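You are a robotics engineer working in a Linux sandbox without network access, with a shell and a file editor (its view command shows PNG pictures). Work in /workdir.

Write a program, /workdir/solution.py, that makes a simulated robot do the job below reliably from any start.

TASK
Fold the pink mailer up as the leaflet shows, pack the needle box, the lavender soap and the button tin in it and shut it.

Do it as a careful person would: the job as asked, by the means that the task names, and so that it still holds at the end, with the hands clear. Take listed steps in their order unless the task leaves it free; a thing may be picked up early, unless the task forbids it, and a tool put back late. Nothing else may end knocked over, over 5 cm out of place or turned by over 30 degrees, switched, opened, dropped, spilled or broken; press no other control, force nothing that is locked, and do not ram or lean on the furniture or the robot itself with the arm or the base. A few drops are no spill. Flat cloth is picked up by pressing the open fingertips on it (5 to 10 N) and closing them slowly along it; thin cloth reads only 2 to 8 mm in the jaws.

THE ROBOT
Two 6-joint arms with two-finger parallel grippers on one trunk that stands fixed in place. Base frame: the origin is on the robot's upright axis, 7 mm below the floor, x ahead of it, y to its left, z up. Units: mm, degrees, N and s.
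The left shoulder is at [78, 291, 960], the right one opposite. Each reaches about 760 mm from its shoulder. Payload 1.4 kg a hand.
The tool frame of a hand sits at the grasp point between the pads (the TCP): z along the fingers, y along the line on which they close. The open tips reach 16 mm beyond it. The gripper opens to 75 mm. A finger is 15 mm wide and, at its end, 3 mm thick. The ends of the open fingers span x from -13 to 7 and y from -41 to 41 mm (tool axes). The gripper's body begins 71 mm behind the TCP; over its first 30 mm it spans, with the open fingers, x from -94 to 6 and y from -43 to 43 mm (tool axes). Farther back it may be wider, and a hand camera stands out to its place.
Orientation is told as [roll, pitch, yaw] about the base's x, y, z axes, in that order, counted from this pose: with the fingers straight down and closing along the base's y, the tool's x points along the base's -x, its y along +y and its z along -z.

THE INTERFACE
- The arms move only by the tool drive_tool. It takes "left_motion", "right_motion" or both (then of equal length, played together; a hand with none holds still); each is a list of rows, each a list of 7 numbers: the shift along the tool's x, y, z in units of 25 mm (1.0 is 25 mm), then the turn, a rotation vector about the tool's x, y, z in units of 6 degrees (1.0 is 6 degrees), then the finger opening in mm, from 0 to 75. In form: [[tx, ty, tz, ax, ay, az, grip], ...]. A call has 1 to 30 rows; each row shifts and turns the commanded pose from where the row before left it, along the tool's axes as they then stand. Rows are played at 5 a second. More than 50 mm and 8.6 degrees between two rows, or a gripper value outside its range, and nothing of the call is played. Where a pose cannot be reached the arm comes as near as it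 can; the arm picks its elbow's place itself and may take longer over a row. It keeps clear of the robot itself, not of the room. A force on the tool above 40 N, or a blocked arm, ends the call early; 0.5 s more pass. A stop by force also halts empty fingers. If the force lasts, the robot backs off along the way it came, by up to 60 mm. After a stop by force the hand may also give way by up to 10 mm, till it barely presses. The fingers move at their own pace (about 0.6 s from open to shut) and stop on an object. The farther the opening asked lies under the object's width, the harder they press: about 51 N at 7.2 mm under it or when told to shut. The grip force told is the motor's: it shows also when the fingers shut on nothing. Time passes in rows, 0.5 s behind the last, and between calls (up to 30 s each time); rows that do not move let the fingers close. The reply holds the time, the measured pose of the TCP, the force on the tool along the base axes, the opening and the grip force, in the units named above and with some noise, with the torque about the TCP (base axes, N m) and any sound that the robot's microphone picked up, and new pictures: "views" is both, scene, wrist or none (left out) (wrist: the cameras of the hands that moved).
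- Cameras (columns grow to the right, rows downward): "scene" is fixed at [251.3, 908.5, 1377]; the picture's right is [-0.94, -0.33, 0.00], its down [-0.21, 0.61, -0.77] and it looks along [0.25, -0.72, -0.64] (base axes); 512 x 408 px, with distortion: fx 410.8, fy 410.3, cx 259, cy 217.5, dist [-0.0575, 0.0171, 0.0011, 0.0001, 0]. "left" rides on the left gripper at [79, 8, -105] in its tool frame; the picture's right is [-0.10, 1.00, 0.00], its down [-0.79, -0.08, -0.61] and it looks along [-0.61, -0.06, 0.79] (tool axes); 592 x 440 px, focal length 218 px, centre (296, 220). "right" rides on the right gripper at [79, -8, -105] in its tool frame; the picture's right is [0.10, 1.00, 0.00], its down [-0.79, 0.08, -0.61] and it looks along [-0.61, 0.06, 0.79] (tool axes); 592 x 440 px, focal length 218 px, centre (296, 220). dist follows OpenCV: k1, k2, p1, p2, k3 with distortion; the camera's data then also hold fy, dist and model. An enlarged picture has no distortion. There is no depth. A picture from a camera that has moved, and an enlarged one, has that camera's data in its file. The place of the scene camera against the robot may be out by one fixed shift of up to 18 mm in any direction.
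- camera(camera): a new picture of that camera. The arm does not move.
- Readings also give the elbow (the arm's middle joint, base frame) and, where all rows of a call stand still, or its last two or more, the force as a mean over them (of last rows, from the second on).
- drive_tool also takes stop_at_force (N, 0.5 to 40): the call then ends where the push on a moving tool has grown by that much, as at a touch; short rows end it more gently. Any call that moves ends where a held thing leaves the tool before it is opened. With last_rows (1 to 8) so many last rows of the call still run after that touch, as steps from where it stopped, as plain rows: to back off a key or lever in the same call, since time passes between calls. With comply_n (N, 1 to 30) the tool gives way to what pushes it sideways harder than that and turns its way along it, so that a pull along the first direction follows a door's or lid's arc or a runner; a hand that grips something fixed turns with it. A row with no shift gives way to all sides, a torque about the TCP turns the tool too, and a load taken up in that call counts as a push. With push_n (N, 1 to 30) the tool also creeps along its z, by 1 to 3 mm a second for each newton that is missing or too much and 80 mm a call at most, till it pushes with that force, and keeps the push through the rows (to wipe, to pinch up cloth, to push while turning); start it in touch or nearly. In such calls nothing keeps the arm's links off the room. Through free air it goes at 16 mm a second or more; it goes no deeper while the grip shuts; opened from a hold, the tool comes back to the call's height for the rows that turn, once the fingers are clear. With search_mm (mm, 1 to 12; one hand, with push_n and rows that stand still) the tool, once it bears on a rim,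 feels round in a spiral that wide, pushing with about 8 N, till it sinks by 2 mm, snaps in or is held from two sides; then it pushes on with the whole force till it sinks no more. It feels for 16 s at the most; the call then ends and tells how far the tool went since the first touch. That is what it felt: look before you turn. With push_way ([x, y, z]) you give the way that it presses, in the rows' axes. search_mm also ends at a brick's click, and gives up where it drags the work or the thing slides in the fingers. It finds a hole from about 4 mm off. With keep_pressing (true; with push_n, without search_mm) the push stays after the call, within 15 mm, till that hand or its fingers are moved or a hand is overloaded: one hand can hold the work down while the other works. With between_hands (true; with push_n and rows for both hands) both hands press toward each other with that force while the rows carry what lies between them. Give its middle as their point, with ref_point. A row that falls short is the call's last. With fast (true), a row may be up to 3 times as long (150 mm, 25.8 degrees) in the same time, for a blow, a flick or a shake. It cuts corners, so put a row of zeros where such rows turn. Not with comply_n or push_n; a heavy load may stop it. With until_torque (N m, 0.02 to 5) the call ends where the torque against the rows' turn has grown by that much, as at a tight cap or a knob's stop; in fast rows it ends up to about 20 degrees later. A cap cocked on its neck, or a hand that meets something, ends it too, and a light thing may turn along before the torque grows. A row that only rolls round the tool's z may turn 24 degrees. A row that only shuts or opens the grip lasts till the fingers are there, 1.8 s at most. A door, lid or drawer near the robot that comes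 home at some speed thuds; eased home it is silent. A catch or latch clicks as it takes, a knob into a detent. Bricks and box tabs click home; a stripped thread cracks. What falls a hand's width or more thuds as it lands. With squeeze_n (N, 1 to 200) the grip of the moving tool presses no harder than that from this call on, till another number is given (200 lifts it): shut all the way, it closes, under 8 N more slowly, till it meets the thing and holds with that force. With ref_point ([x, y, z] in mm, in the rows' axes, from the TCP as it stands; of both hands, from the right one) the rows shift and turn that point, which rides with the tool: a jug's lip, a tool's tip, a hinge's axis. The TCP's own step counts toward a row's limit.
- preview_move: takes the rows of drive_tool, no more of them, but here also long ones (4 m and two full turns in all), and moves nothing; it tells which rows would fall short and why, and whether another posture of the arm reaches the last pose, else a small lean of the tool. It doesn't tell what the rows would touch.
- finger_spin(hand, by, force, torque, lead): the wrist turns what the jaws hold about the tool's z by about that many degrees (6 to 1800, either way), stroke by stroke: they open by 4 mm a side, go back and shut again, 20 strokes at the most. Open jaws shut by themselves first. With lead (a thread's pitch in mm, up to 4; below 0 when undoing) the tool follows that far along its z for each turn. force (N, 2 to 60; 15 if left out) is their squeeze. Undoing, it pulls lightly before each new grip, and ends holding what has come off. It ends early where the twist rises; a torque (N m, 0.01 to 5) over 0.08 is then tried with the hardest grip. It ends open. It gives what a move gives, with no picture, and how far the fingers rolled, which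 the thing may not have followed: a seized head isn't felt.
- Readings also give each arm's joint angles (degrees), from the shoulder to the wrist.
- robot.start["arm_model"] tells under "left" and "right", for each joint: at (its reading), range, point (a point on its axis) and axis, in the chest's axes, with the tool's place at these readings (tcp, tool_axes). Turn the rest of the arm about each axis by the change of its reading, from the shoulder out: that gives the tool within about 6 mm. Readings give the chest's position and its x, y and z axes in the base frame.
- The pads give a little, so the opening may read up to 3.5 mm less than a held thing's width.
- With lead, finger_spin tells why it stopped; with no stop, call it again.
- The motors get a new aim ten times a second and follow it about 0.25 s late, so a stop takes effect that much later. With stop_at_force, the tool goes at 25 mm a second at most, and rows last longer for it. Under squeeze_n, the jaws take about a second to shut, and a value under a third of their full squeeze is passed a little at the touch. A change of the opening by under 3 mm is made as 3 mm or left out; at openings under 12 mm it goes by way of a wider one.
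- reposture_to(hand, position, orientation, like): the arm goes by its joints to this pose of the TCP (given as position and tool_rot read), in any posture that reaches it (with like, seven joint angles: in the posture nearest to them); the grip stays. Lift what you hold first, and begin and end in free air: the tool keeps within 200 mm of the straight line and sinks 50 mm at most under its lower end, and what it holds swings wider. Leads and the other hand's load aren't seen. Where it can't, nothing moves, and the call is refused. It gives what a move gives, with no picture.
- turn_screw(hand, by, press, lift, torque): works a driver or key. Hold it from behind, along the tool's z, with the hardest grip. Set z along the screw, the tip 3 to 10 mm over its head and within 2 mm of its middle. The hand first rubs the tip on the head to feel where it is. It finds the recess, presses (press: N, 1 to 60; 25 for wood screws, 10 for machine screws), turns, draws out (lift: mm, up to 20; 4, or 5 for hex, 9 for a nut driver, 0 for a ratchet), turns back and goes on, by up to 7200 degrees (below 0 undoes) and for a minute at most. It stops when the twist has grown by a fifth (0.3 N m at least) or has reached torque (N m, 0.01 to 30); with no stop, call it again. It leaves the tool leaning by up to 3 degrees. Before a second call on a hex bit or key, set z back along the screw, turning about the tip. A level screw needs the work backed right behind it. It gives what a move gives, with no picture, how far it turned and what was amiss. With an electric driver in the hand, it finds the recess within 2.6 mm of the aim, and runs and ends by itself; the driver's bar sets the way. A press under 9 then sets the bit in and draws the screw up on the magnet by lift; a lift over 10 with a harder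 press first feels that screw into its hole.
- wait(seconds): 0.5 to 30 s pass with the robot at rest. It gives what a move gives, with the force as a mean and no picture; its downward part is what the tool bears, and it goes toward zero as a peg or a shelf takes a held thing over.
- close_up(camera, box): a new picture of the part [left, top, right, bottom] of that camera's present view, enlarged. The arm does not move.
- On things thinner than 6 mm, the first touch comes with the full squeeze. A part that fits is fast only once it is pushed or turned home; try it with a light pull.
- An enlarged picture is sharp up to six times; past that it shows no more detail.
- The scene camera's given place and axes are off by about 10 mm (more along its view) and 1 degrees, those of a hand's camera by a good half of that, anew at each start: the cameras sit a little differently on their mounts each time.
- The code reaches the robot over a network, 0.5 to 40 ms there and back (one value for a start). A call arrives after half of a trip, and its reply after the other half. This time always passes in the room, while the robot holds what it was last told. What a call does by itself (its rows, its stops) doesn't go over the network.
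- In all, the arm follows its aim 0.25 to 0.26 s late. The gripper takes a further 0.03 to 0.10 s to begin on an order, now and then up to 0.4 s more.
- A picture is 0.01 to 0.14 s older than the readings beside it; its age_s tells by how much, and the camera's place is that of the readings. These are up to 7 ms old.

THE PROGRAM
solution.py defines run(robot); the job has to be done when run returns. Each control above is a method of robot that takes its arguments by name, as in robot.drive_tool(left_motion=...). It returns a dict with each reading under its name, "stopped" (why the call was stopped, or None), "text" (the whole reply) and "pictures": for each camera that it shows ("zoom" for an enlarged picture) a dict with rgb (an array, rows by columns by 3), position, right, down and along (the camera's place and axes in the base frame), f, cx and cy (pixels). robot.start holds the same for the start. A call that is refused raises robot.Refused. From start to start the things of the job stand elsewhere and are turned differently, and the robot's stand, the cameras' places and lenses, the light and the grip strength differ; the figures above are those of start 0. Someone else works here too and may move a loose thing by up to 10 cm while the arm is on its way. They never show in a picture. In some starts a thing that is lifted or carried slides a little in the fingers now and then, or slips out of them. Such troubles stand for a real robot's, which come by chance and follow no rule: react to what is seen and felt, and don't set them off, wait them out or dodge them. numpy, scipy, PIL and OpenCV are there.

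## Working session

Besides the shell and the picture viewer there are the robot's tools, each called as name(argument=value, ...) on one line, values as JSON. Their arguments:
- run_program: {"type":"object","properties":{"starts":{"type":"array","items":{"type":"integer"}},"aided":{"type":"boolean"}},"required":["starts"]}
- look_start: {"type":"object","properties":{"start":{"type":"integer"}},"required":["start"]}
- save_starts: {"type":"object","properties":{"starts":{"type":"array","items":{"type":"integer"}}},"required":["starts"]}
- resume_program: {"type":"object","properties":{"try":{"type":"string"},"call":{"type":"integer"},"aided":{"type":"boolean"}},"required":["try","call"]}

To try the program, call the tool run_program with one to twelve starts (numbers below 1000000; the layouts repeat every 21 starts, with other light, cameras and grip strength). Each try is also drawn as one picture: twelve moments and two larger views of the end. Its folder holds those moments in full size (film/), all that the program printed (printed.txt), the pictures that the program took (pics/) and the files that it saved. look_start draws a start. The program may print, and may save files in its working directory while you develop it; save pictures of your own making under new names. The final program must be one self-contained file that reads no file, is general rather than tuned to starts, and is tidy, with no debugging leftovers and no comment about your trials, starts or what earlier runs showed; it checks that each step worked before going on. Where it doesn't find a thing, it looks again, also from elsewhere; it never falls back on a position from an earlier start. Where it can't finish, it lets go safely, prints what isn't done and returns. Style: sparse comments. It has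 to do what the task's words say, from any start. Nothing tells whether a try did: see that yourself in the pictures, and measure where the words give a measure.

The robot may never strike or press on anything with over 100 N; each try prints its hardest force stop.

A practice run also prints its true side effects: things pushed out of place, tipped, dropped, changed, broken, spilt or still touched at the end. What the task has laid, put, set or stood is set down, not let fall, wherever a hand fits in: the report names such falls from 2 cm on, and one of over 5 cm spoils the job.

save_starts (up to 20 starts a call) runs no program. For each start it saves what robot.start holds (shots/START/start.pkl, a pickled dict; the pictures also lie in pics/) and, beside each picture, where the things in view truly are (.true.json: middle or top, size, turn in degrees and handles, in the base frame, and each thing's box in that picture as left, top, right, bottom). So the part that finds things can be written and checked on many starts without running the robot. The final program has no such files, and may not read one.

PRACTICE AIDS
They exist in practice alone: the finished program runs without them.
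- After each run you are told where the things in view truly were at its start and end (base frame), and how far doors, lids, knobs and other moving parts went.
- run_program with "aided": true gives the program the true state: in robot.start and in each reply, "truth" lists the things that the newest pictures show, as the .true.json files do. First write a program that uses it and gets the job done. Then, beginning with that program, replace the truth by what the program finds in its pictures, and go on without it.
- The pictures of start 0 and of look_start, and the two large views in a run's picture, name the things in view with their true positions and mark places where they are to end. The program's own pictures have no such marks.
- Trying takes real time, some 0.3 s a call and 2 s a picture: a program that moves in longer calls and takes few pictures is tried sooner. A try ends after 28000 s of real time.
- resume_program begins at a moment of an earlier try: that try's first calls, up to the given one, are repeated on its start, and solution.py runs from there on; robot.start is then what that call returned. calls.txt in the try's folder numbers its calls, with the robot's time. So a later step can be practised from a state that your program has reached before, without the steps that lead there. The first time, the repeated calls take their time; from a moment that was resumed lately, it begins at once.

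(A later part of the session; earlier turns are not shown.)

View /workdir/v/a.png

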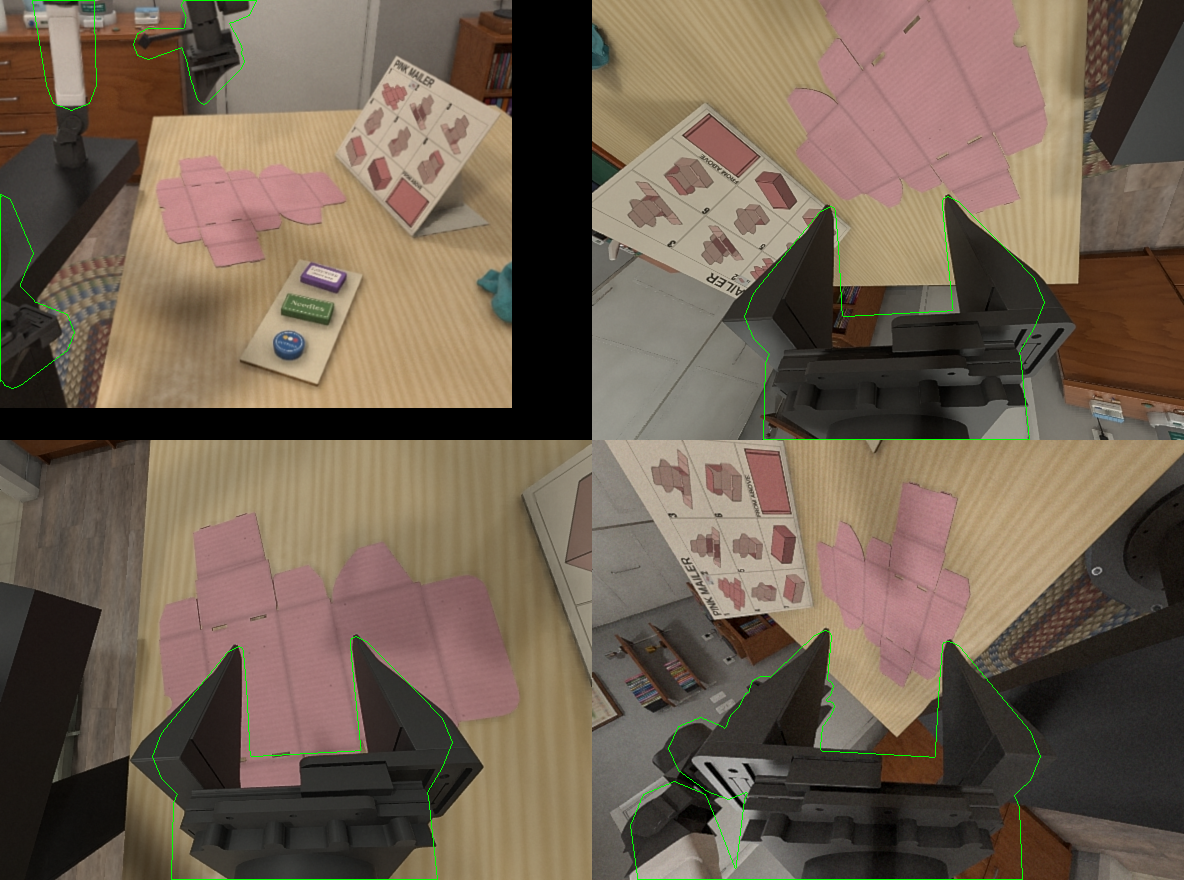

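```bash
cd /workdir && python3 - <<'EOF'
exec(open('exp/ed.py').read())
sub('src/42_table.py',"        self.inland = inland_of(grid[middle], wood[middle])\n","        self.offset, self.inward = front_edge(grid[middle], wood[middle])\n")
sub('src/42_table.py',"    def room(self",'''    def inland(self, points):
        return points @ self.inward - self.offset

    def room(self''')
sub('src/42_table.py','''def inland_of(spots, wood):
    """Fit the table's front edge; returns a function that tells how far behind it points are."""''','''def front_edge(spots, wood):
    """The line that best parts the wood from what lies before it: its offset and the way across it."""''')
sub('src/42_table.py','''    _, offset, inward = min(lines, key=lambda line: line[0])
    return lambda points: points @ inward - offset
''','''    return min(lines, key=lambda line: line[0])[1:]
''')
sub('src/55_strokes.py',"def pins(shape",'''def dragging(shapes, spot, force=12):
    """A stroke that presses both open fingertips on the flat blank and slides it through some poses."""
    options = np.array([attitude(-Z, heading(angle)) @ spin(Y, lean) for angle in range(0, 360, 10) for lean in (-15, 0, 15)])

    def point(shape, up, push=0 * Z, **more):
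        return dict(at=shape.at(*spot, CARD / 2 + up), options=shape.axes @ options, shape=shape, grip=75, steady=900,
                    wish=lambda tools: (tools[..., 2, 0] / 0.15) ** 2, touch=NAMES, push=push, **{'step': 8, **more})

    push = force * (0.45 * unit(shapes[-1].at(*spot, 0) - shapes[0].at(*spot, 0)) - Z)
    slid = [point(shape, 0, push, turned=shape.axes @ last.axes.T, rows=abs(shape.yaw - last.yaw) / 4 + 1)
            for shape, last in zip(shapes[1:], shapes)]
    return [point(shapes[0], 25), point(shapes[0], 0), point(shapes[0], 0, -force * Z, rows=3), *slid,
            point(shapes[-1], 0, rows=3), point(shapes[-1], 30, step=15)]


def watching(shape, arm, target):
    """A stroke's point from which a hand's camera looks down on a target from that hand's side."""
    way = unit(vec(0.15, -0.5 * np.sign(SHOULDER[arm.side][1]), -1))
    return dict(at=lambda tools: target - tools @ (EYE + 320 * GAZE), shape=shape, options=ATTITUDES, grip=75,
                wish=lambda tools: (angle_to(tools @ GAZE, way) / 9) ** 2 + 2 * (1 + tools[..., 0, 0]))


def pins(shape''')
sub('src/55_strokes.py',"point(thing.top + (lift - height) * Z","point(thing.middle + (lift - height / 2) * Z")
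open('src/60_work.py','w').write('''
# ---------------------------------------------------------------- working with both hands

Plan = collections.namedtuple('Plan', 'cost arm path hold', defaults=[None] * 3)
EASY, HARD = 28, 60  # costs of plans


def apart(poses, others):
    """About how many mm the mailer's rim moves between poses."""
    return np.linalg.norm((poses - others) * [1, 1, 3], axis=-1)


class Hands:
    """Strokes by one hand while the other holds the mailer down."""

    def __init__(self, rig, mailer, table):
        self.rig, self.mailer, self.table = rig, mailer, table
        self.planner = Planner(rig, table)
        self.holder, self.opening = None, 0

    def travel(self, arm, q, grip=None):
        self.rig.confirm(arm)
        return self.planner.route(arm, q, self.mailer, grip)

    def park(self, arm):
        if span(solve(arm.side, *arm.aim)[0], PARKED[arm.side]) > 8:
            self.rig.move(arm, *self.travel(arm, PARKED[arm.side]))

    def make_way(self, arm, path):
        other = self.rig.other(arm)
        if jostling(np.array(sweep(arm, path)), self.planner.body(other)).max() > -10:
            self.park(other)

    def take_hold(self, arm, point):
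        self.opening, near = point.get('grip', 0), point.get('first', point['at'] + 18 * Z)
        above = solve(arm.side, near - 1.5 * self.opening * point['axes'][:, 2], point['axes'])[0]
        pinch = [dict(at=near, step=12), dict(grip=0, rows=7)] if self.opening else []
        self.rig.move(arm, *self.travel(arm, above, self.opening), *pinch, dict(at=point['at'], step=5),
                      dict(push=point['push'], rows=3), squeeze_n=15)
        self.holder = arm

    def let_go(self):
        if self.holder:
            arm, self.holder = self.holder, None
            tip, axes = arm.aim
            self.rig.move(arm, dict(push=0 * Z, rows=2), dict(grip=self.opening, rows=1 + self.opening // 10),
                          dict(at=tip + 10 * Z), dict(at=tip + 10 * Z - (12 + 1.5 * self.opening) * axes[:, 2]))

    def best_hold(self, arm, holds, shapes, others, limit):
        best = np.inf, None
        for rank, hold in enumerate(holds):
            cost, path = self.planner.stroke(arm, [{'later': shapes, **hold}], others, min(limit, best[0]) - rank)
            if path:
                best = cost + rank, path
        return best

    def change_hold(self, holds):
        arm = self.holder
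        hold = self.best_hold(arm, holds, (), self.planner.body(self.rig.other(arm)), 90)[1]
        if not hold:
            raise Trouble('the hands do not reach')
        self.let_go()
        self.take_hold(arm, hold[0])

    def plan(self, strokes, holds=(), limit=HARD):
        """Choose one of some strokes, the hand for it and one of some holds for the other hand."""
        stroke, best = self.planner.stroke, Plan(limit)
        alone = [(*stroke(arm, points, (), limit), points, arm) for points in strokes for arm in self.rig.arms]
        for least, path, points, arm in sorted(alone, key=lambda plan: plan[0]):
            if path and not holds:
                return Plan(least, arm, path)
            other, shapes = self.rig.other(arm), [point['shape'] for point in points if 'alone' not in point][::-2]
            if least + 3 < best.cost:
                more, hold = self.best_hold(other, holds, shapes, sweep(arm, path), best.cost - least)
                best = Plan(least + more, arm, path, hold) if hold else best
            if least + 15 < best.cost:
                tips = [np.tile(point['at'], (len(BALL_RADIUS), 1)) for point in path[::-2] if 'alone' not in point]
                more, hold = self.best_hold(other, holds, shapes, tips, best.cost - least)
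                if hold:
                    cost, beside = stroke(arm, points, sweep(other, hold), best.cost - more)
                    best = Plan(cost + more, arm, beside, hold) if beside else best
        return best

    def best_pose(self, recipe, usual, limit):
        """Search the free poses round the usual one for that in which a step is easiest."""
        poses = np.stack(np.meshgrid(range(320, 501, 15), range(-160, 381, 15), range(-170, 31, 5)), -1).reshape(-1, 3)
        odds = np.linalg.norm((poses - usual) / [35, 90, 14], axis=1)
        poses, odds = poses[odds < 4.5], odds[odds < 4.5]
        odds[self.table.lack(self.mailer, poses) > 0] = np.inf
        best = None
        for tried in range(30):
            pose = poses[odds.argmin()]
            if odds.min() == np.inf or best is not None and limit < 20 + tried:
                break
            plan = self.plan(*recipe(self.mailer.moved(*pose)), limit=limit)
            best, limit = (pose, plan.cost) if plan.path else (best, limit)
            odds += 1.5 * np.exp(-(((poses - pose) / [25, 50, 10]) ** 2).sum(1))
        print('   best pose', best, round(limit), tried)  # DEBUG
        return best

    def prepare(self, recipe, usual):
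        """Bring mailer and hands to the beginning of a step; returns the free hand and its path.

        The recipe gives the strokes and holds that would do for the mailer in a given pose.
        """
        plan = self.plan(*recipe(self.mailer))
        for enough in EASY, EASY + 15, HARD:
            pose = self.best_pose(recipe, usual, plan.cost - 8) if plan.cost >= enough else None
            if pose is None:
                break
            self.shift(pose)
            plan = self.plan(*recipe(self.mailer))
        print('   plan', round(plan.cost), plan.arm and plan.arm.side, self.mailer.pose.round())  # DEBUG
        return self.begin(plan)

    def begin(self, plan):
        _, arm, path, hold = plan
        if not path:
            raise Trouble('the hands do not reach')
        if hold:
            self.make_way(self.rig.other(arm), hold)
            self.take_hold(self.rig.other(arm), hold[0])
        else:
            self.make_way(arm, path)
        self.approach(arm, path[0])
        return arm, path

    def approach(self, arm, point):
        self.rig.move(arm, *self.travel(arm, point['q'], point.get('grip', 0)), point)
        self.rig.settle(arm, 2.5, 2)

    def guide(self, arm, path, **options):
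        """Go along a path point by point, with as much of each push as the card turns out to take."""
        share = 1
        for point in path:
            push = point.get('push', 0 * Z)
            self.rig.move(arm, dict(point, push=share * push), **options)
            if push.any():
                share = np.clip(0.4 * share + 0.6 * arm.pressing(unit(push)) / np.linalg.norm(push), 0.3, 2)
            self.note(arm, f'g{share:.2f}')  # DEBUG

    def stopover(self, goal):
        """The pose to make for next on a free way to another."""
        start = self.mailer.pose
        tight = np.maximum(self.table.lack(self.mailer, np.array([start, goal])), 3).max()
        stops = np.vstack([goal, (start + goal) / 2 + self.planner.chance.normal(0, [50, 80, 25], (300, 3))])
        ways = np.concatenate([np.linspace(start, stops, 12), np.linspace(stops, goal, 12)])
        lack = np.maximum(self.table.lack(self.mailer, ways).max(0) - tight, 0)
        return stops[np.argmin(40 * lack + apart(start, stops) + 1.1 * apart(stops, goal))]

    def shift(self, goal):
        """Slide the mailer to another pose: by its front wall once that stands, else by pressing on it."""
        standing = self.mailer['front'] > 55
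        for attempt in range(8):
            start = self.mailer.pose
            goal = vec(*goal[:2], start[2] + wrap(goal[2] - start[2]))
            if apart(start, goal) < 6 + 4 * attempt:
                return
            leg = self.stopover(goal) - start
            for share in (1, 0.6, 0.3):
                shapes = [self.mailer.moved(*pose) for pose in np.linspace(start, start + share * leg, 6)]
                if standing:
                    plan = self.plan([leading(shapes, ('front', (u, -105), (0, -1)), 30) for u in (-30, 30)])
                else:
                    plan = self.plan([dragging(shapes, (0, v)) for v in (20, -20)])
                if plan.cost < 45:
                    break
            print('   shift', (start + share * leg).round(), round(plan.cost), plan.arm and plan.arm.side)  # DEBUG
            arm, path = self.begin(plan)
            self.rig.move(arm, *path[1:-2], dict(rows=2), squeeze_n=20)
            self.note(arm, 'slid')  # DEBUG
            self.rig.move(arm, *path[-2:])
            self.mailer = shapes[-1]
            self.look({})

    def watch(self, target):
        """Let go, and take pictures of a place with all cameras."""
        self.let_go()
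        for arm in sorted(self.rig.arms, key=lambda each: -each.tip[2]):
            path = self.planner.stroke(arm, [watching(self.mailer, arm, target)], self.planner.body(self.rig.other(arm)))[1]
            self.rig.move(arm, *self.travel(arm, path[0]['q'] if path else PARKED[arm.side]), dict(grip=75, rows=3))
        scene = View(self.rig.robot.start['pictures']['scene'], self.rig)
        corners = scene.project(target + 190 * np.vstack([np.eye(3), -np.eye(3)]))
        box = np.clip([corners.min(0), corners.max(0)], 0, scene.size).ravel()
        return [*map(self.rig.view, self.rig.arms), self.rig.view(box=box)]

    def look(self, expected):
        """See where the mailer is and how its creases stand, some of which should have taken new angles."""
        self.mailer = self.mailer.folded(expected)
        spots = [self.mailer.on(name, *PANELS[name][3].mean(0))[0] for name in ('floor', *expected)]
        views = self.watch(np.mean(spots, 0))
        self.see(views, expected)

''')
sub('src/10_base.py',"import contextlib\n","import collections\nimport contextlib\n")
open('src/70_job.py','w').write('''
# ---------------------------------------------------------------- the job

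FLOOR_SPOTS = [(0, 0), (45, 0), (-45, 0), (0, -35), (70, -35), (-70, -35)]
CROSSWISE, SQUARE = vec(390, 80, -30), vec(400, 20, -85)  # poses in which most steps are in easy reach


def angles(start, end, step=18):
    return np.linspace(start, end, int(abs(end - start) / step) + 2)


def lid_edges():
    return [(('wing', s), (s * 100, 229.4), (s * 0.34, 0.94)) for s in (-1, 1)]


def side_folds(side, values):
    return dict(zip(side_panels(side), values))


class Job(Hands):
    def pry(self, arm, path):
        self.rig.move(arm, path[1], dict(push=-3 * Z, rows=2))
        inward = unit(path[2]['push'] * [1, 1, 0])
        touching = vec(*(path[1]['at'] + 8 * inward)[:2], arm.tip[2])
        self.rig.move(arm, dict(at=touching, step=3), dict(push=path[2]['push'] + inward - 3 * Z, rows=3))
        self.rig.move(arm, *path[2:-1], dict(rows=5))
        self.note(arm, '.top')  # DEBUG
        self.rig.move(arm, path[-1])

    def shove(self, arm, path, release):
        """Fold a crease as far as a stroke goes, dwell there and ease back by some of its points."""
        self.guide(arm, path[1:] + [dict(path[-1], rows=14)])
        self.rig.move(arm, *[dict(point, push=0 * Z, step=20) for point in path[::-1][:release + 1]])

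    def start_lid(self):
        self.pry(*self.prepare(lid_prying, CROSSWISE))
        self.look({'lid': 16})

    def start_front(self):
        def recipe(mailer):
            shapes = [mailer] + [mailer.rolled(angle).folded({'back': 8}) for angle in angles(0, 55)]
            return ([shoving(shapes, edge, 1, step=20, reach=34) for edge in lid_edges()],
                    pins(mailer, [(u, -108) for u in (30, -30, 70, -70)]))

        self.shove(*self.prepare(recipe, CROSSWISE), 9)
        self.look({'front': 18})

    def fold_front(self):
        def recipe(mailer):
            shapes = [mailer.folded({'front': angle}) for angle in angles(mailer['front'], 158)]
            return ([shoving(shapes[:-3], ('front', (u, -129.3), (0, -1)), 4) + poking(shapes[-4:], 'front', (u, -114), 4)[2:]
                     for u in (-28, 28)], pins(mailer, [(u, 26) for u in (0, 30, -30)], 27))

        self.shove(*self.prepare(recipe, CROSSWISE), 4)
        self.look({'front': 84})

    def raise_back(self):
        def recipe(mailer):
            shapes = [mailer.folded({'back': angle, 'front': 70}) for angle in angles(mailer['back'], 92)]
            return ([shoving(shapes, edge, 1.6, step=20, reach=34) for edge in lid_edges()],
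                    pins(shapes[-2], [(u, -18) for u in (0, 50, -50)], 18, later=()))

        self.shove(*self.prepare(recipe, CROSSWISE), 4)
        self.look({'back': 39, 'lid': 21, 'front': 76})

    def fold_back(self):
        """Take the lid by a wing and press the back wall right down with it, which also bends the lid aside."""
        def recipe(mailer):
            backs = [*np.linspace(mailer['back'], 156, 7), 156, 125, 95]
            slants = np.interp(range(10), [0, 1, 6], [mailer['back'] + mailer['lid'], 76, 68])
            shapes = [mailer.folded(dict(back=back, lid=slant - back, front=62)) for back, slant in zip(backs, slants)]
            strokes = [leading(shapes, (('wing', s), (s * 108, 203), (s * 0.6, 0.8))) for s in (-1, 1)]
            for points in strokes:
                for point, shape, force in zip(points[2:], shapes, (0, 3, 4, 5, 6, 7, 8, 8, 0, 0)):
                    point['push'] = force * shape.on('back', 0, 0)[1][:, 2]
                points[9]['rows'] = 14
            return strokes, pins(shapes[0], [(u, -28) for u in (0, 45, -45)], 27)

        arm, path = self.prepare(recipe, vec(400, 60, -112))
        self.guide(arm, path[1:10], squeeze_n=40)
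        self.rig.move(arm, *path[10:])
        self.look({'back': 74, 'lid': -37})

    def fold_ear(self, wall, side):
        def recipe(mailer):
            folds = [(angle, 86) for angle in angles(max(mailer[ear], 18), 146, 25)] + [(146, 86), (120, 88), (92, 93)]
            shapes = [mailer.folded(dict(zip((ear, wall), fold))) for fold in folds]
            points = leading(shapes, (ear, (side * 133, v * 102), (side * 0.6, v)), 28, 32, steady=6, ease=50, first=mailer)
            points[-5]['rows'] = 12
            return [points], pins(mailer, [(-side * u, 0) for u in (40, 65, 15, 130)], 20)

        ear, v = (wall + ' ear', side), 1 if wall == 'back' else -1
        arm, path = self.prepare(recipe, SQUARE)
        self.guide(arm, path[1:], squeeze_n=8)
        self.look({ear: 76, wall: 82})

    def start_side(self, side):
        def recipe(mailer):
            shapes = [mailer.folded({('top', side): angle}) for angle in (0, 2, 18, 36, 54, 72)]
            return ([prying(shapes, (('inner', side), (side * 251, 0), (side, 0)), 9)],
                    pins(mailer, [(side * u, -15) for u in (0, 50, -50)], 26))

        self.pry(*self.prepare(recipe, SQUARE))
        self.look({('inner', side): 27})

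    def raise_side(self, side):
        def recipe(mailer):
            now = vec(*[mailer[crease] for crease in side_panels(side)[:3]])
            shapes = [mailer.folded(side_folds(side, values)) for values in np.linspace(now, np.maximum(now, (86, 12, 58)), 6)]
            return ([shoving(shapes, (('inner', side), (side * 251, -8), (side, 0)), 1.2, reach=34)],
                    pins(mailer, [(-side * u, -5) for u in (50, 25)], 18))

        self.shove(*self.prepare(recipe, SQUARE), 3)
        self.look(side_folds(side, (44, 4, 36)))

    def roll_side(self, side):
        def recipe(mailer):
            points = [straddling(mailer.folded(side_folds(side, values)), side, *more) for values, *more in (
                ((62, 12, 56), 12, 20, 41, 28), ((76, 12, 66), 18, 12, 43, 32), ((87, 12, 76), 20, 0, 45, 36),
                ((87, 12, 112), 20, 0, 45, 38), ((87, 14, 130), 36, 0, 50, 38), ((87, 20, 130), 50, 0, 56, 38))]
            now, then = (shape.on(('inner', side), side * 218, 0, -gap)[0] for shape, gap in ((mailer, 20), (points[0]['shape'], 0)))
            first = dict(points[0], at=points[0]['at'] + now - then, shape=mailer, push=0 * Z, touch=[])
            return ([[first, *points, palming(mailer.folded(side_folds(side, (90, 60, 120))), side, 20)]],
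                    pins(mailer, [(-side * u, -5) for u in (50, 65)], 18) if second else clasps(mailer, 'front', -side))

        second = self.mailer['outer', -side] > 75
        arm, path = self.prepare(recipe, vec(420, 40, -88))
        self.rig.move(arm, *path[1:5], squeeze_n=10)
        self.note(arm, '.hook')  # DEBUG
        if not second:
            self.mailer = path[4]['shape'].folded({'front': 86, 'back': self.mailer['back']})
            self.change_hold(clasps(self.mailer, 'back', -side))
            self.note(self.holder, '.back')  # DEBUG
        clicks = self.rig.clicks
        self.rig.move(arm, *path[5:-1], dict(path[-1], push=-11 * Z), squeeze_n=6)
        if not second:
            self.rig.move(self.holder, dict(at=self.holder.aim[0] + 3 * Z, push=0 * Z, rows=3))
        self.note(arm, '.palm')  # DEBUG
        for grip in (0, 13, 0, 16, 0, 13):
            if self.rig.clicks < clicks + 2:
                self.rig.move(arm, dict(push=-24 * Z, spot=PALM_EDGE, grip=grip, rows=3), dict(rows=4), squeeze_n=30)
                self.note(arm, f'.g{grip}')  # DEBUG
        self.rig.move(arm, dict(grip=24, rows=8))
        self.rig.move(arm, dict(push=0 * Z, rows=3), dict(at=arm.aim[0] + 80 * Z, spot=0 * Z, step=15))
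        self.look({**side_folds(side, [90] * 5), 'front': 88, 'back': 88})

    def pack(self, thing):
        def recipe(mailer):
            foot, tilt = mailer.at(*thing.slot, CARD / 2), mailer.way(0, -thing.slot[0] / 3)
            return [carrying(mailer, thing, yaw, foot, mailer.yaw + flip + 90 * (not thing.round), tilt)
                    for yaw in (range(0, 180, 30) if thing.round else [thing.yaw]) for flip in (0, 180)], ()

        self.table.things = [other for other in self.table.things if other is not thing]
        arm, (over, grasp, above, down) = self.prepare(recipe, vec(400, -20, -90))
        self.rig.move(arm, grasp)
        self.rig.settle(arm)
        self.rig.move(arm, dict(grip=0, rows=7), dict(over, grip=0), squeeze_n=20)
        self.note(arm, '.held')  # DEBUG
        arm.load = thing.size[0] / 2 + 8
        self.approach(arm, dict(above, grip=0))
        arm.load = 0
        self.note(arm, '.above')  # DEBUG
        self.rig.move(arm, dict(down, at=0.75 * down['at'] + 0.25 * above['at'], grip=0))
        self.rig.settle(arm)
        self.rig.move(arm, dict(down, grip=0, step=6), dict(rows=2), dict(down, rows=4))
        self.note(arm, '.down')  # DEBUG
        self.rig.move(arm, dict(at=above['at'], step=14))
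        self.look({})

    def fold_tuck(self):
        def recipe(mailer):
            shapes = [mailer.folded({'tuck': angle}) for angle in (*angles(mailer['tuck'], 115, 25), 115, 85)]
            return [leading(shapes, ('tuck', (s * 64, 286), (s, 0.5)), ease=40) for s in (-1, 1)], wall_grips(mailer, (-1, 1))

        arm, path = self.prepare(recipe, vec(430, 40, -105))
        self.guide(arm, path[1:], squeeze_n=50)
        self.look({'tuck': 58})

    def start_wing(self, side):
        def recipe(mailer):
            shapes = [mailer.folded({wing: angle}) for angle in (*angles(mailer[wing], 98, 25), 98, 70)]
            return [leading(shapes, (wing, (side * 134, 197), (side, 0.4)), 36, steady=100, ease=45)], wall_grips(mailer, [-side])

        wing = 'wing', side
        arm, path = self.prepare(recipe, vec(420, 20 + side * 40, -89 - side * 17))
        self.guide(arm, path[1:], squeeze_n=30)
        self.look({wing: 50})

    def fold_wing(self, side):
        arm, path = self.prepare(lambda mailer: ([forking(mailer, side)], wall_grips(mailer, [-side])),
                                 vec(420, 20 + side * 40, -89 - side * 17))
        self.guide(arm, path[1:], squeeze_n=15)
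        self.look({('wing', side): 92})

    def raise_lid(self):
        def recipe(mailer):
            shapes = [mailer.folded({'lid': angle}) for angle in angles(mailer['lid'], 22, 14)]
            return [shoving(shapes, ('lid', (s * 87, 222), (s, 0)), 2.5, reach=34) for s in (-1, 1)], ridge_pins(mailer)

        self.shove(*self.prepare(recipe, SQUARE), 2)
        self.look({'lid': 6})

    def tuck_in(self):
        def recipe(mailer):
            lid, tuck = mailer['lid'], mailer['tuck']
            points = [tucking(mailer, max(lid, least), angle, force=force) for least, angle, force in (
                (11, 76, 2), (14, 92, 3), (18, 108, 3), (24, 120, 3), (36, 123, 3), (46, 125, 3), (55, 125, 3), (63, 122, 3))]
            return [[tucking(mailer, lid, tuck, 22), tucking(mailer, lid, tuck), *points,
                     *[lowering(mailer, *values) for values in ((64, 14, 68), (78, 8, 75), (90, 8, 75))]]], ridge_pins(mailer)

        arm, path = self.prepare(recipe, SQUARE)
        self.guide(arm, path[1:-2], squeeze_n=30)
        self.let_go()
        self.guide(arm, path[-2:])
        self.rig.move(arm, dict(push=0 * Z, rows=3), dict(at=arm.aim[0] - 70 * arm.aim[1][:, 2]))
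        self.look({'lid': 88, 'tuck': 92})

    def press_lid(self):
        def recipe(mailer):
            shapes = [mailer.folded({'lid': angle, 'tuck': 180 - angle}) for angle in angles(mailer['lid'], 90)]
            return [[dict(point, wish=upright, steady=100) for point in poking(shapes, 'lid', (0, 220), 6)]], ()

        arm, path = self.prepare(recipe, SQUARE)
        self.guide(arm, path[1:] + [dict(push=-10 * Z, rows=8)])
        self.rig.move(arm, dict(push=0 * Z, rows=3), path[0])
        self.look({'lid': 90, 'tuck': 90})


def lid_prying(mailer):
    shapes = [mailer.folded({'lid': angle}) for angle in (0, 1, 16, 32, 48)]
    return [prying(shapes, ('tuck', (u, 307.5), (0, 1)), 8.5) for u in (-40, 40)], pins(mailer, FLOOR_SPOTS, 26)


def set_up(rig):
    """Find the blank, bring it where both hands reach it, and calibrate on it there."""
    pictures, things = rig.robot.start['pictures'], things_to_pack()
    views = [View(pictures['scene'], rig)] + [View(pictures[arm.side], rig, arm) for arm in rig.arms]
    rig.move_together({arm: by_joints(arm, PARKED[arm.side]) for arm in rig.arms})
    blank, seen = find_blank(views + [rig.view()], USUAL_TABLE)
    print('   seen', round(seen, 2))  # DEBUG
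    job = Job(rig, blank, survey(rig, blank, things, 4))
    job.note_survey()  # DEBUG
    pose = job.best_pose(lid_prying, CROSSWISE, HARD)
    if pose is None:
        raise Trouble('there is no room to work in')
    job.shift(pose)
    for arm in rig.arms:
        job.park(arm)
    return Job(rig, job.mailer, survey(rig, job.mailer, things, 9))

''')
sub('src/55_strokes.py','''def pins(shape, spots, force=14, **more):
    """Holds that press the shut fingertips on some spots of the flat card."""
    def upright(tools):
        return (angle_to(tools[..., 2], -Z) / 22) ** 2 + (tools[..., 2, 1] / 0.3) ** 2

''','''def upright(tools):
    return (angle_to(tools[..., 2], -Z) / 22) ** 2 + (tools[..., 2, 1] / 0.3) ** 2


def pins(shape, spots, force=14, **more):
    """Holds that press the shut fingertips on some spots of the flat card."""
''')
between('exp/dbg.py',"DRY=False",None,'''DRY=False
def resume(robot,path):
    rig=Rig(Spy(robot));more=load_state(rig,'/workdir/runs/'+path+'.state');return thaw(rig,more)
def thaw(rig,more):
    t=Table.__new__(Table);t.__dict__.update(more['table']);t.low,t.tall=t.low.astype(float),t.tall.astype(float);th=things_to_pack()
    for x in th: x.__dict__.update(more['things'][x.name])
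    t.things=[x for x in th if x.name in t.things];H=Job(rig,Mailer(more['m']),t);H.things=th;H.truth=more['truth'];return H
def keep(H,name,say=0):
    t=dict(vars(H.table));t.pop('views',0);t.update(low=t['low'].astype(np.float16),tall=t['tall'].astype(np.float16),things=[x.name for x in t['things']])
    save_state(H.rig,name,say,m=H.mailer.state,truth=H.truth,table=t,things={x.name:dict(middle=x.middle,yaw=x.yaw) for x in H.things})
def callno(H): return H.rig.robot.n+getattr(H.rig,'n0',0)
def to_own(H,p): o,b,tw=H.truth;return o+b+turn(Z*tw)@(vec(*p)-o)
def true_mailer(H):
    S=H.rig.robot;m=Mailer(H.mailer.state);t=S.T.get('pink mailer')
    if t and t['n']>=S.moved: m.state[:2]=to_own(H,t['centre'])[:2];m.state[3]=m.yaw+wrap(t['yaw']+H.truth[2]-m.yaw)
    for n in CREASES:
        if n in S.T and S.T[n]['n']>=S.moved: m[n]=S.T[n]['now']
    return m
def _see(H,views,expected):
    if DRY: return
    n=callno(H);m=true_mailer(H);print('==',n,H.rig.robot.true());save_views(views,f'look{n:04d}.views')
    pickle.dump(dict(expected=expected,guess=H.mailer.state,true=m.state),open(f'look{n:04d}.pkl','wb'));H.mailer=m;keep(H,f'{n}')
Hands.see=_see
def _note(H,arm,tag):
    if getattr(H,'quiet',1): return
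    if not DRY: H.rig.view(arm if tag[0]=='.' else None)
    show(H.rig,arm,H.mailer,tag)
Hands.note=_note
def _note_survey(H):
    S=H.rig.robot;t=S.T['pink mailer'];o=vec(*t['centre']);H.truth=o,H.mailer.centre-o,wrap(H.mailer.yaw-t['yaw']);H.things=list(H.table.things)
    print('   bias',H.truth[1],round(H.truth[2],1),fmt(H.mailer),'things',*[f"{x.middle-to_own(H,S.T[x.name]['centre'])} {(x.yaw-H.truth[2]-S.T[x.name]['yaw']+90)%180-90:.0f}" for x in H.things if x.name in S.T])
    n=callno(H);keep(H,f'{n}',1);save_views(H.table.views,f'survey{n:04d}.views')
Hands.note_survey=_note_survey
def fresh(robot):
    H=set_up(Rig(Spy(robot)));H.note_survey();keep(H,'cal');return H
def plan_of(H,path):
    m=H.mailer
    for p in path: print('     ',m.local(p['at']),'z',p['axes'][:,2]@m.axes,'x',p['axes'][:,0]@m.axes,p['q'].round(),round(p.get('grip',-1)))
''')
sub('exp/dbg.py',"s.T[TRUE.get(t['name'].replace('pink mailer ',''),t['name'])]=t","s.T[TRUE.get(t['name'].replace('pink mailer ',''),t['name'])]=t")
EOF
cat > exp/e42.py <<'EOF'
def run(robot):
    Hands.quiet=0
    fresh(robot)
EOF
./build.sh exp/e42.py && cat > exp/sim.py <<'EOF'
# kinematic walk through the job from a saved state (no physics)
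exec(open('/workdir/exp/tv.py').read().split("if __name__")[0])
DRY=True
class Fake:
    class Refused(Exception): pass
    def __init__(s):
        s.start=pickle.load(open('/workdir/shots/19/start.pkl','rb'));s.r=dict(s.start);s.t=0;s.P={}
    def drive_tool(s,**k):
        for h in s.P:
            for row in k.get(h+'_motion',[]):
                p,R=s.P[h];s.P[h]=[p+R@np.array(row[:3])*25,R@turn(np.array(row[3:6])*6)];s.r[h+'_width']=row[6]
            s.r[h+'_position']=s.P[h][0];s.r[h+'_tool_rot']=Rotation.from_matrix(s.P[h][1]@DOWN).as_euler('xyz',degrees=True)
        s.t+=.5+.2*len(k.get('left_motion') or k.get('right_motion'));s.r['t']=s.t
        return dict(s.r)
Rig.view=lambda *a,**k:None
def adopt(rig):
    for a in rig.arms: rig.robot.robot.P[a.side]=[a.command[0]-a.command[1]@TIP,a.command[1]]
def fake_job(path):
    H=resume(Fake(),path);adopt(H.rig);return H
STEPS=[('start_lid',),('start_front',),('fold_front',),('raise_back',),('fold_back',),*[('fold_ear',w,s) for s in(1,-1) for w in('front','back')],('start_side',1),('start_side',-1),
  *[(n,s) for s in(1,-1) for n in('raise_side','roll_side')],('pack',0),('pack',1),('pack',2),('fold_tuck',),*[(n,s) for s in(1,-1) for n in('start_wing','fold_wing')],('raise_lid',),('tuck_in',),('press_lid',)]
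EOF
cat > /tmp/t.py <<'EOF'
exec(open('/workdir/exp/sim.py').read())
s=int(sys.argv[1]);d=f'/workdir/runs/081_start{s}';rig=Rig(Spy(Fake()));more=load_state(rig,d+'/cal.state');adopt(rig);V=load_views(rig,d+'/views.pkl');m=Mailer(more['m']);th=things_to_pack();t=Table(V,m,th);T=truth_of(s)
for x in th: x.middle=vec(*T[x.name]['centre'])+more['bias'];x.yaw=T[x.name]['yaw']
H=Job(rig,m,t)
for n,*a in STEPS:
    t0=time.time();print(n,a,end='')
    try: getattr(H,n)(*([th[a[0]]] if n=='pack' else a))
    except Trouble as e: print('TROUBLE',e);break
    print('      t',round(rig.robot.robot.t),'cpu',round(time.time()-t0,1))
EOF
timeout 500 python3 /tmp/t.py 4 2>&1 | tail -70
```

```text
start_lid []   plan 22 right [ 402.  231. -148.]
      t 29 cpu 0.2
start_front []   plan 1 right [ 402.  231. -148.]
      t 68 cpu 1.0
fold_front []   plan 11 left [ 402.  231. -148.]
      t 105 cpu 2.0
raise_back []   plan 2 right [ 402.  231. -148.]
      t 142 cpu 1.2
fold_back []   best pose [ 395  140 -115] 12 1
   shift [ 395.  140. -115.] 1 left
   plan 12 right [ 395.  140. -115.]
      t 206 cpu 2.2
fold_ear ['front', 1]   best pose [425  50 -75] 11 1
   shift [417. 190. -78.] 1 left
   shift [425.  50. -75.] 1 left
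   plan 11 right [425.  50. -75.]
      t 289 cpu 5.2
fold_ear ['back', 1]   plan 9 right [425.  50. -75.]
      t 326 cpu 1.4
fold_ear ['front', -1]   plan 11 left [425.  50. -75.]
      t 358 cpu 1.2
fold_ear ['back', -1]   plan 13 left [425.  50. -75.]
      t 396 cpu 1.3
start_side [1]   plan 10 right [425.  50. -75.]
      t 429 cpu 0.3
start_side [-1]   plan 10 left [425.  50. -75.]
      t 460 cpu 0.3
raise_side [1]   plan 2 right [425.  50. -75.]
      t 498 cpu 0.8
roll_side [1]   plan 12 right [425.  50. -75.]
      t 549 cpu 0.2
raise_side [-1]   plan 4 left [425.  50. -75.]
      t 586 cpu 1.0
roll_side [-1]   plan 14 left [425.  50. -75.]
      t 635 cpu 0.6
pack [0]   plan 2 right [425.  50. -75.]
      t 671 cpu 0.2
pack [1]   best pose None 52 29
   plan 60 None [425.  50. -75.]
TROUBLE the hands do not reach
```

```bash
cd /workdir && cat >> exp/sim.py <<'EOF'
def why(H,strokes,holds=()):
    for i,pts in enumerate(strokes):
        for arm in H.rig.arms: print('  ',i,arm.side,[round(min(H.planner.stroke(arm,pts[:k+1])[0],99)) for k in range(len(pts))],[round(min(H.planner.stroke(arm,[p])[0],99)) for p in pts])
    for arm in H.rig.arms: print('   holds',arm.side,[round(min(H.planner.stroke(arm,[p])[0],99)) for p in holds])
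_prep=Hands.prepare
def _prepare(H,recipe,*a):
    H.recipe=recipe;return _prep(H,recipe,*a)
Hands.prepare=_prepare
EOF
sed -i "s/except Trouble as e: print('TROUBLE',e);break/except Trouble as e: print('TROUBLE',e,th[1].middle,th[1].yaw);why(H,*H.recipe(H.mailer));break/" /tmp/t.py; python3 /tmp/t.py 4 | tail -8
```

```text
   plan 60 None [425.  50. -75.]
TROUBLE the hands do not reach [ 337.9 -168.9  766.9] 7.0
   0 left [2, 5, 99, 99] [2, 2, 0, 1]
   0 right [0, 0, 83, 99] [0, 0, 0, 1]
   1 left [2, 5, 99, 99] [2, 2, 0, 1]
   1 right [0, 0, 99, 99] [0, 0, 0, 1]
   holds left []
   holds right []
```

```bash
cd /workdir && cat >> exp/sim.py <<'EOF'
def options(H,pts,arm,every=1):
    for p in pts:
        ax=p['options'][::every];at=p['at'](ax) if callable(p['at']) else np.tile(p['at'],(len(ax),1));q,sl=arm.joints_for(at,ax);g=p.get('grip',0)
        lack=H.planner.crowding(arm,q,g,[p['shape']],[],p.get('touch',()));w=p['wish'](ax)
        print(''.join(' ' if c>25 else 'x' if s<3.5 else '#' if l>9 else str(int(max(l,0))) for s,l,c in zip(sl,lack,w)))
EOF
sed -i "s/why(H,\*H.recipe(H.mailer));break/options(H,H.recipe(H.mailer)[0][0],rig.right);break/" /tmp/t.py; python3 /tmp/t.py 4 | tail -4
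```

```text
               xxxxxxxxx0#######40000000000xxxxxxxx                                     xxxxxxxxxxxxxxxxxxxxxxxxxxxxxxxxxxxx                    
               xxxxxxxxx##400####00000000000xxxxxxx                                     xxxxxxxxxxxxxxxxxxxxxxxxxxxxxxxxxxxx                    
               xxxx#0000000000000xxxxxxxxxxxxxxxxxx                                     xxxxxxxxxxxxxxxxxxxxxxxxxxxxxxxxxxxx                    
               xxxxx########65438##xxxxxxxxxxxxxxxx                                     xxxxxxxxxxxxxxxxxxxxxxxxxxxxxxxxxxxx                    
```

```bash
cd /workdir && python3 - <<'EOF'
exec(open('exp/ed.py').read())
sub('src/55_strokes.py',"    def point(place, across, up, grip, **more):\n        return dict(at=place, options=pinching(across), shape=shape, grip=grip, steady=900,","    def point(place, across, up, grip, steady=900, **more):\n        return dict(at=place, options=pinching(across), shape=shape, grip=grip, steady=steady,")
sub('src/55_strokes.py',"up, width, turned=change)","up, width, 25, turned=change)")
sub('src/55_strokes.py',"Z, width + 20) for lift in (60, 6)]","Z, width + 20, 25) for lift in (60, 6)]")
sub('src/60_work.py',"range(-170, 31, 5)","range(-210, 31, 5)")
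s=open('src/70_job.py').read()
s=s.replace("CROSSWISE, SQUARE = vec(390, 80, -30), vec(400, 20, -85)  # poses in which most steps are in easy reach\n",'''SQUARE = vec(400, 20, -85)  # a pose in which most steps are in easy reach


def crosswise(mailer):
    """A pose in which the lid is in easy reach, too."""
    return vec(390, 80, -30) if cos(mailer.yaw) > -0.2 else vec(390, 80, -150)
''').replace("job.best_pose(lid_prying, CROSSWISE","job.best_pose(lid_prying, crosswise(blank)").replace("CROSSWISE","crosswise(self.mailer)")
open('src/70_job.py','w').write(s)
EOF
./build.sh exp/e42.py; sed -i "s/options(H,H.recipe(H.mailer)\[0\]\[0\],rig.right);break/why(H,*H.recipe(H.mailer));break/; s/    print('      t',round.*//" /tmp/t.py; for s in 4 2; do python3 /tmp/t.py $s > /tmp/o$s.txt 2>&1 & done; wait; tail -n +20 /tmp/o4.txt; cat /tmp/o2.txt
```

```text
roll_side [-1]   plan 14 left [425.  50. -75.]
pack [0]   plan 2 right [425.  50. -75.]
pack [1]   plan 10 right [425.  50. -75.]
pack [2]   plan 9 right [425.  50. -75.]
fold_tuck []   plan 21 left [425.  50. -75.]
start_wing [1]   best pose [ 425   65 -105] 12 1
   shift [ 425.   65. -105.] 1 left
   plan 12 right [ 425.   65. -105.]
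fold_wing [1]   plan 13 right [ 425.   65. -105.]
start_wing [-1]   best pose [425   5 -70] 15 1
   shift [425.   5. -70.] 1 left
   plan 15 left [425.   5. -70.]
fold_wing [-1]   plan 19 left [425.   5. -70.]
raise_lid []   plan 11 left [425.   5. -70.]
tuck_in []   best pose None 27 29
   plan 35 left [425.   5. -70.]
press_lid []   plan 1 right [425.   5. -70.]
start_lid []   best pose [335 215 -45] 16 1
   shift [335. 215. -45.] 3 left
   plan 16 left [335. 215. -45.]
start_front []   plan 2 left [335. 215. -45.]
fold_front []   plan 6 right [335. 215. -45.]
raise_back []   plan 5 left [335. 215. -45.]
fold_back []   best pose [ 410   20 -120] 20 2
   shift [371. 115. -99.] 1 left
   shift [ 410.   20. -120.] 1 left
   plan 20 right [ 410.   20. -120.]
fold_ear ['front', 1]   best pose [395  65 -85] 10 1
   shift [405.  87. -98.] 1 left
   shift [395.  65. -85.] 1 left
   plan 10 right [395.  65. -85.]
fold_ear ['back', 1]   plan 10 right [395.  65. -85.]
fold_ear ['front', -1]   plan 10 left [395.  65. -85.]
fold_ear ['back', -1]   plan 13 left [395.  65. -85.]
start_side [1]   plan 9 right [395.  65. -85.]
start_side [-1]   plan 9 left [395.  65. -85.]
raise_side [1]   plan 2 right [395.  65. -85.]
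roll_side [1]   plan 12 right [395.  65. -85.]
raise_side [-1]   plan 4 left [395.  65. -85.]
roll_side [-1]   plan 14 left [395.  65. -85.]
pack [0]   best pose [380 185 -85] 43 29
   shift [380. 185. -85.] 1 left
   plan 43 left [380. 185. -85.]
pack [1]   best pose [395 -25 -90] 4 1
   shift [395. -25. -90.] 1 left
   plan 4 left [395. -25. -90.]
pack [2]   best pose [365  35 -90] 15 6
   shift [365.  35. -90.] 1 left
   plan 15 right [365.  35. -90.]
fold_tuck []   best pose [ 425   35 -105] 21 1
   shift [ 425.   35. -105.] 1 left
   plan 21 right [ 425.   35. -105.]
start_wing [1]   plan 13 right [ 425.   35. -105.]
fold_wing [1]   plan 14 right [ 425.   35. -105.]
start_wing [-1]   best pose [410 -25 -75] 16 1
   shift [410. -25. -75.] 1 left
   plan 16 left [410. -25. -75.]
fold_wing [-1]   plan 21 left [410. -25. -75.]
raise_lid []   plan 10 left [410. -25. -75.]
tuck_in []   best pose None 26 29
   plan 34 left [410. -25. -75.]
press_lid []   plan 0 right [410. -25. -75.]
```

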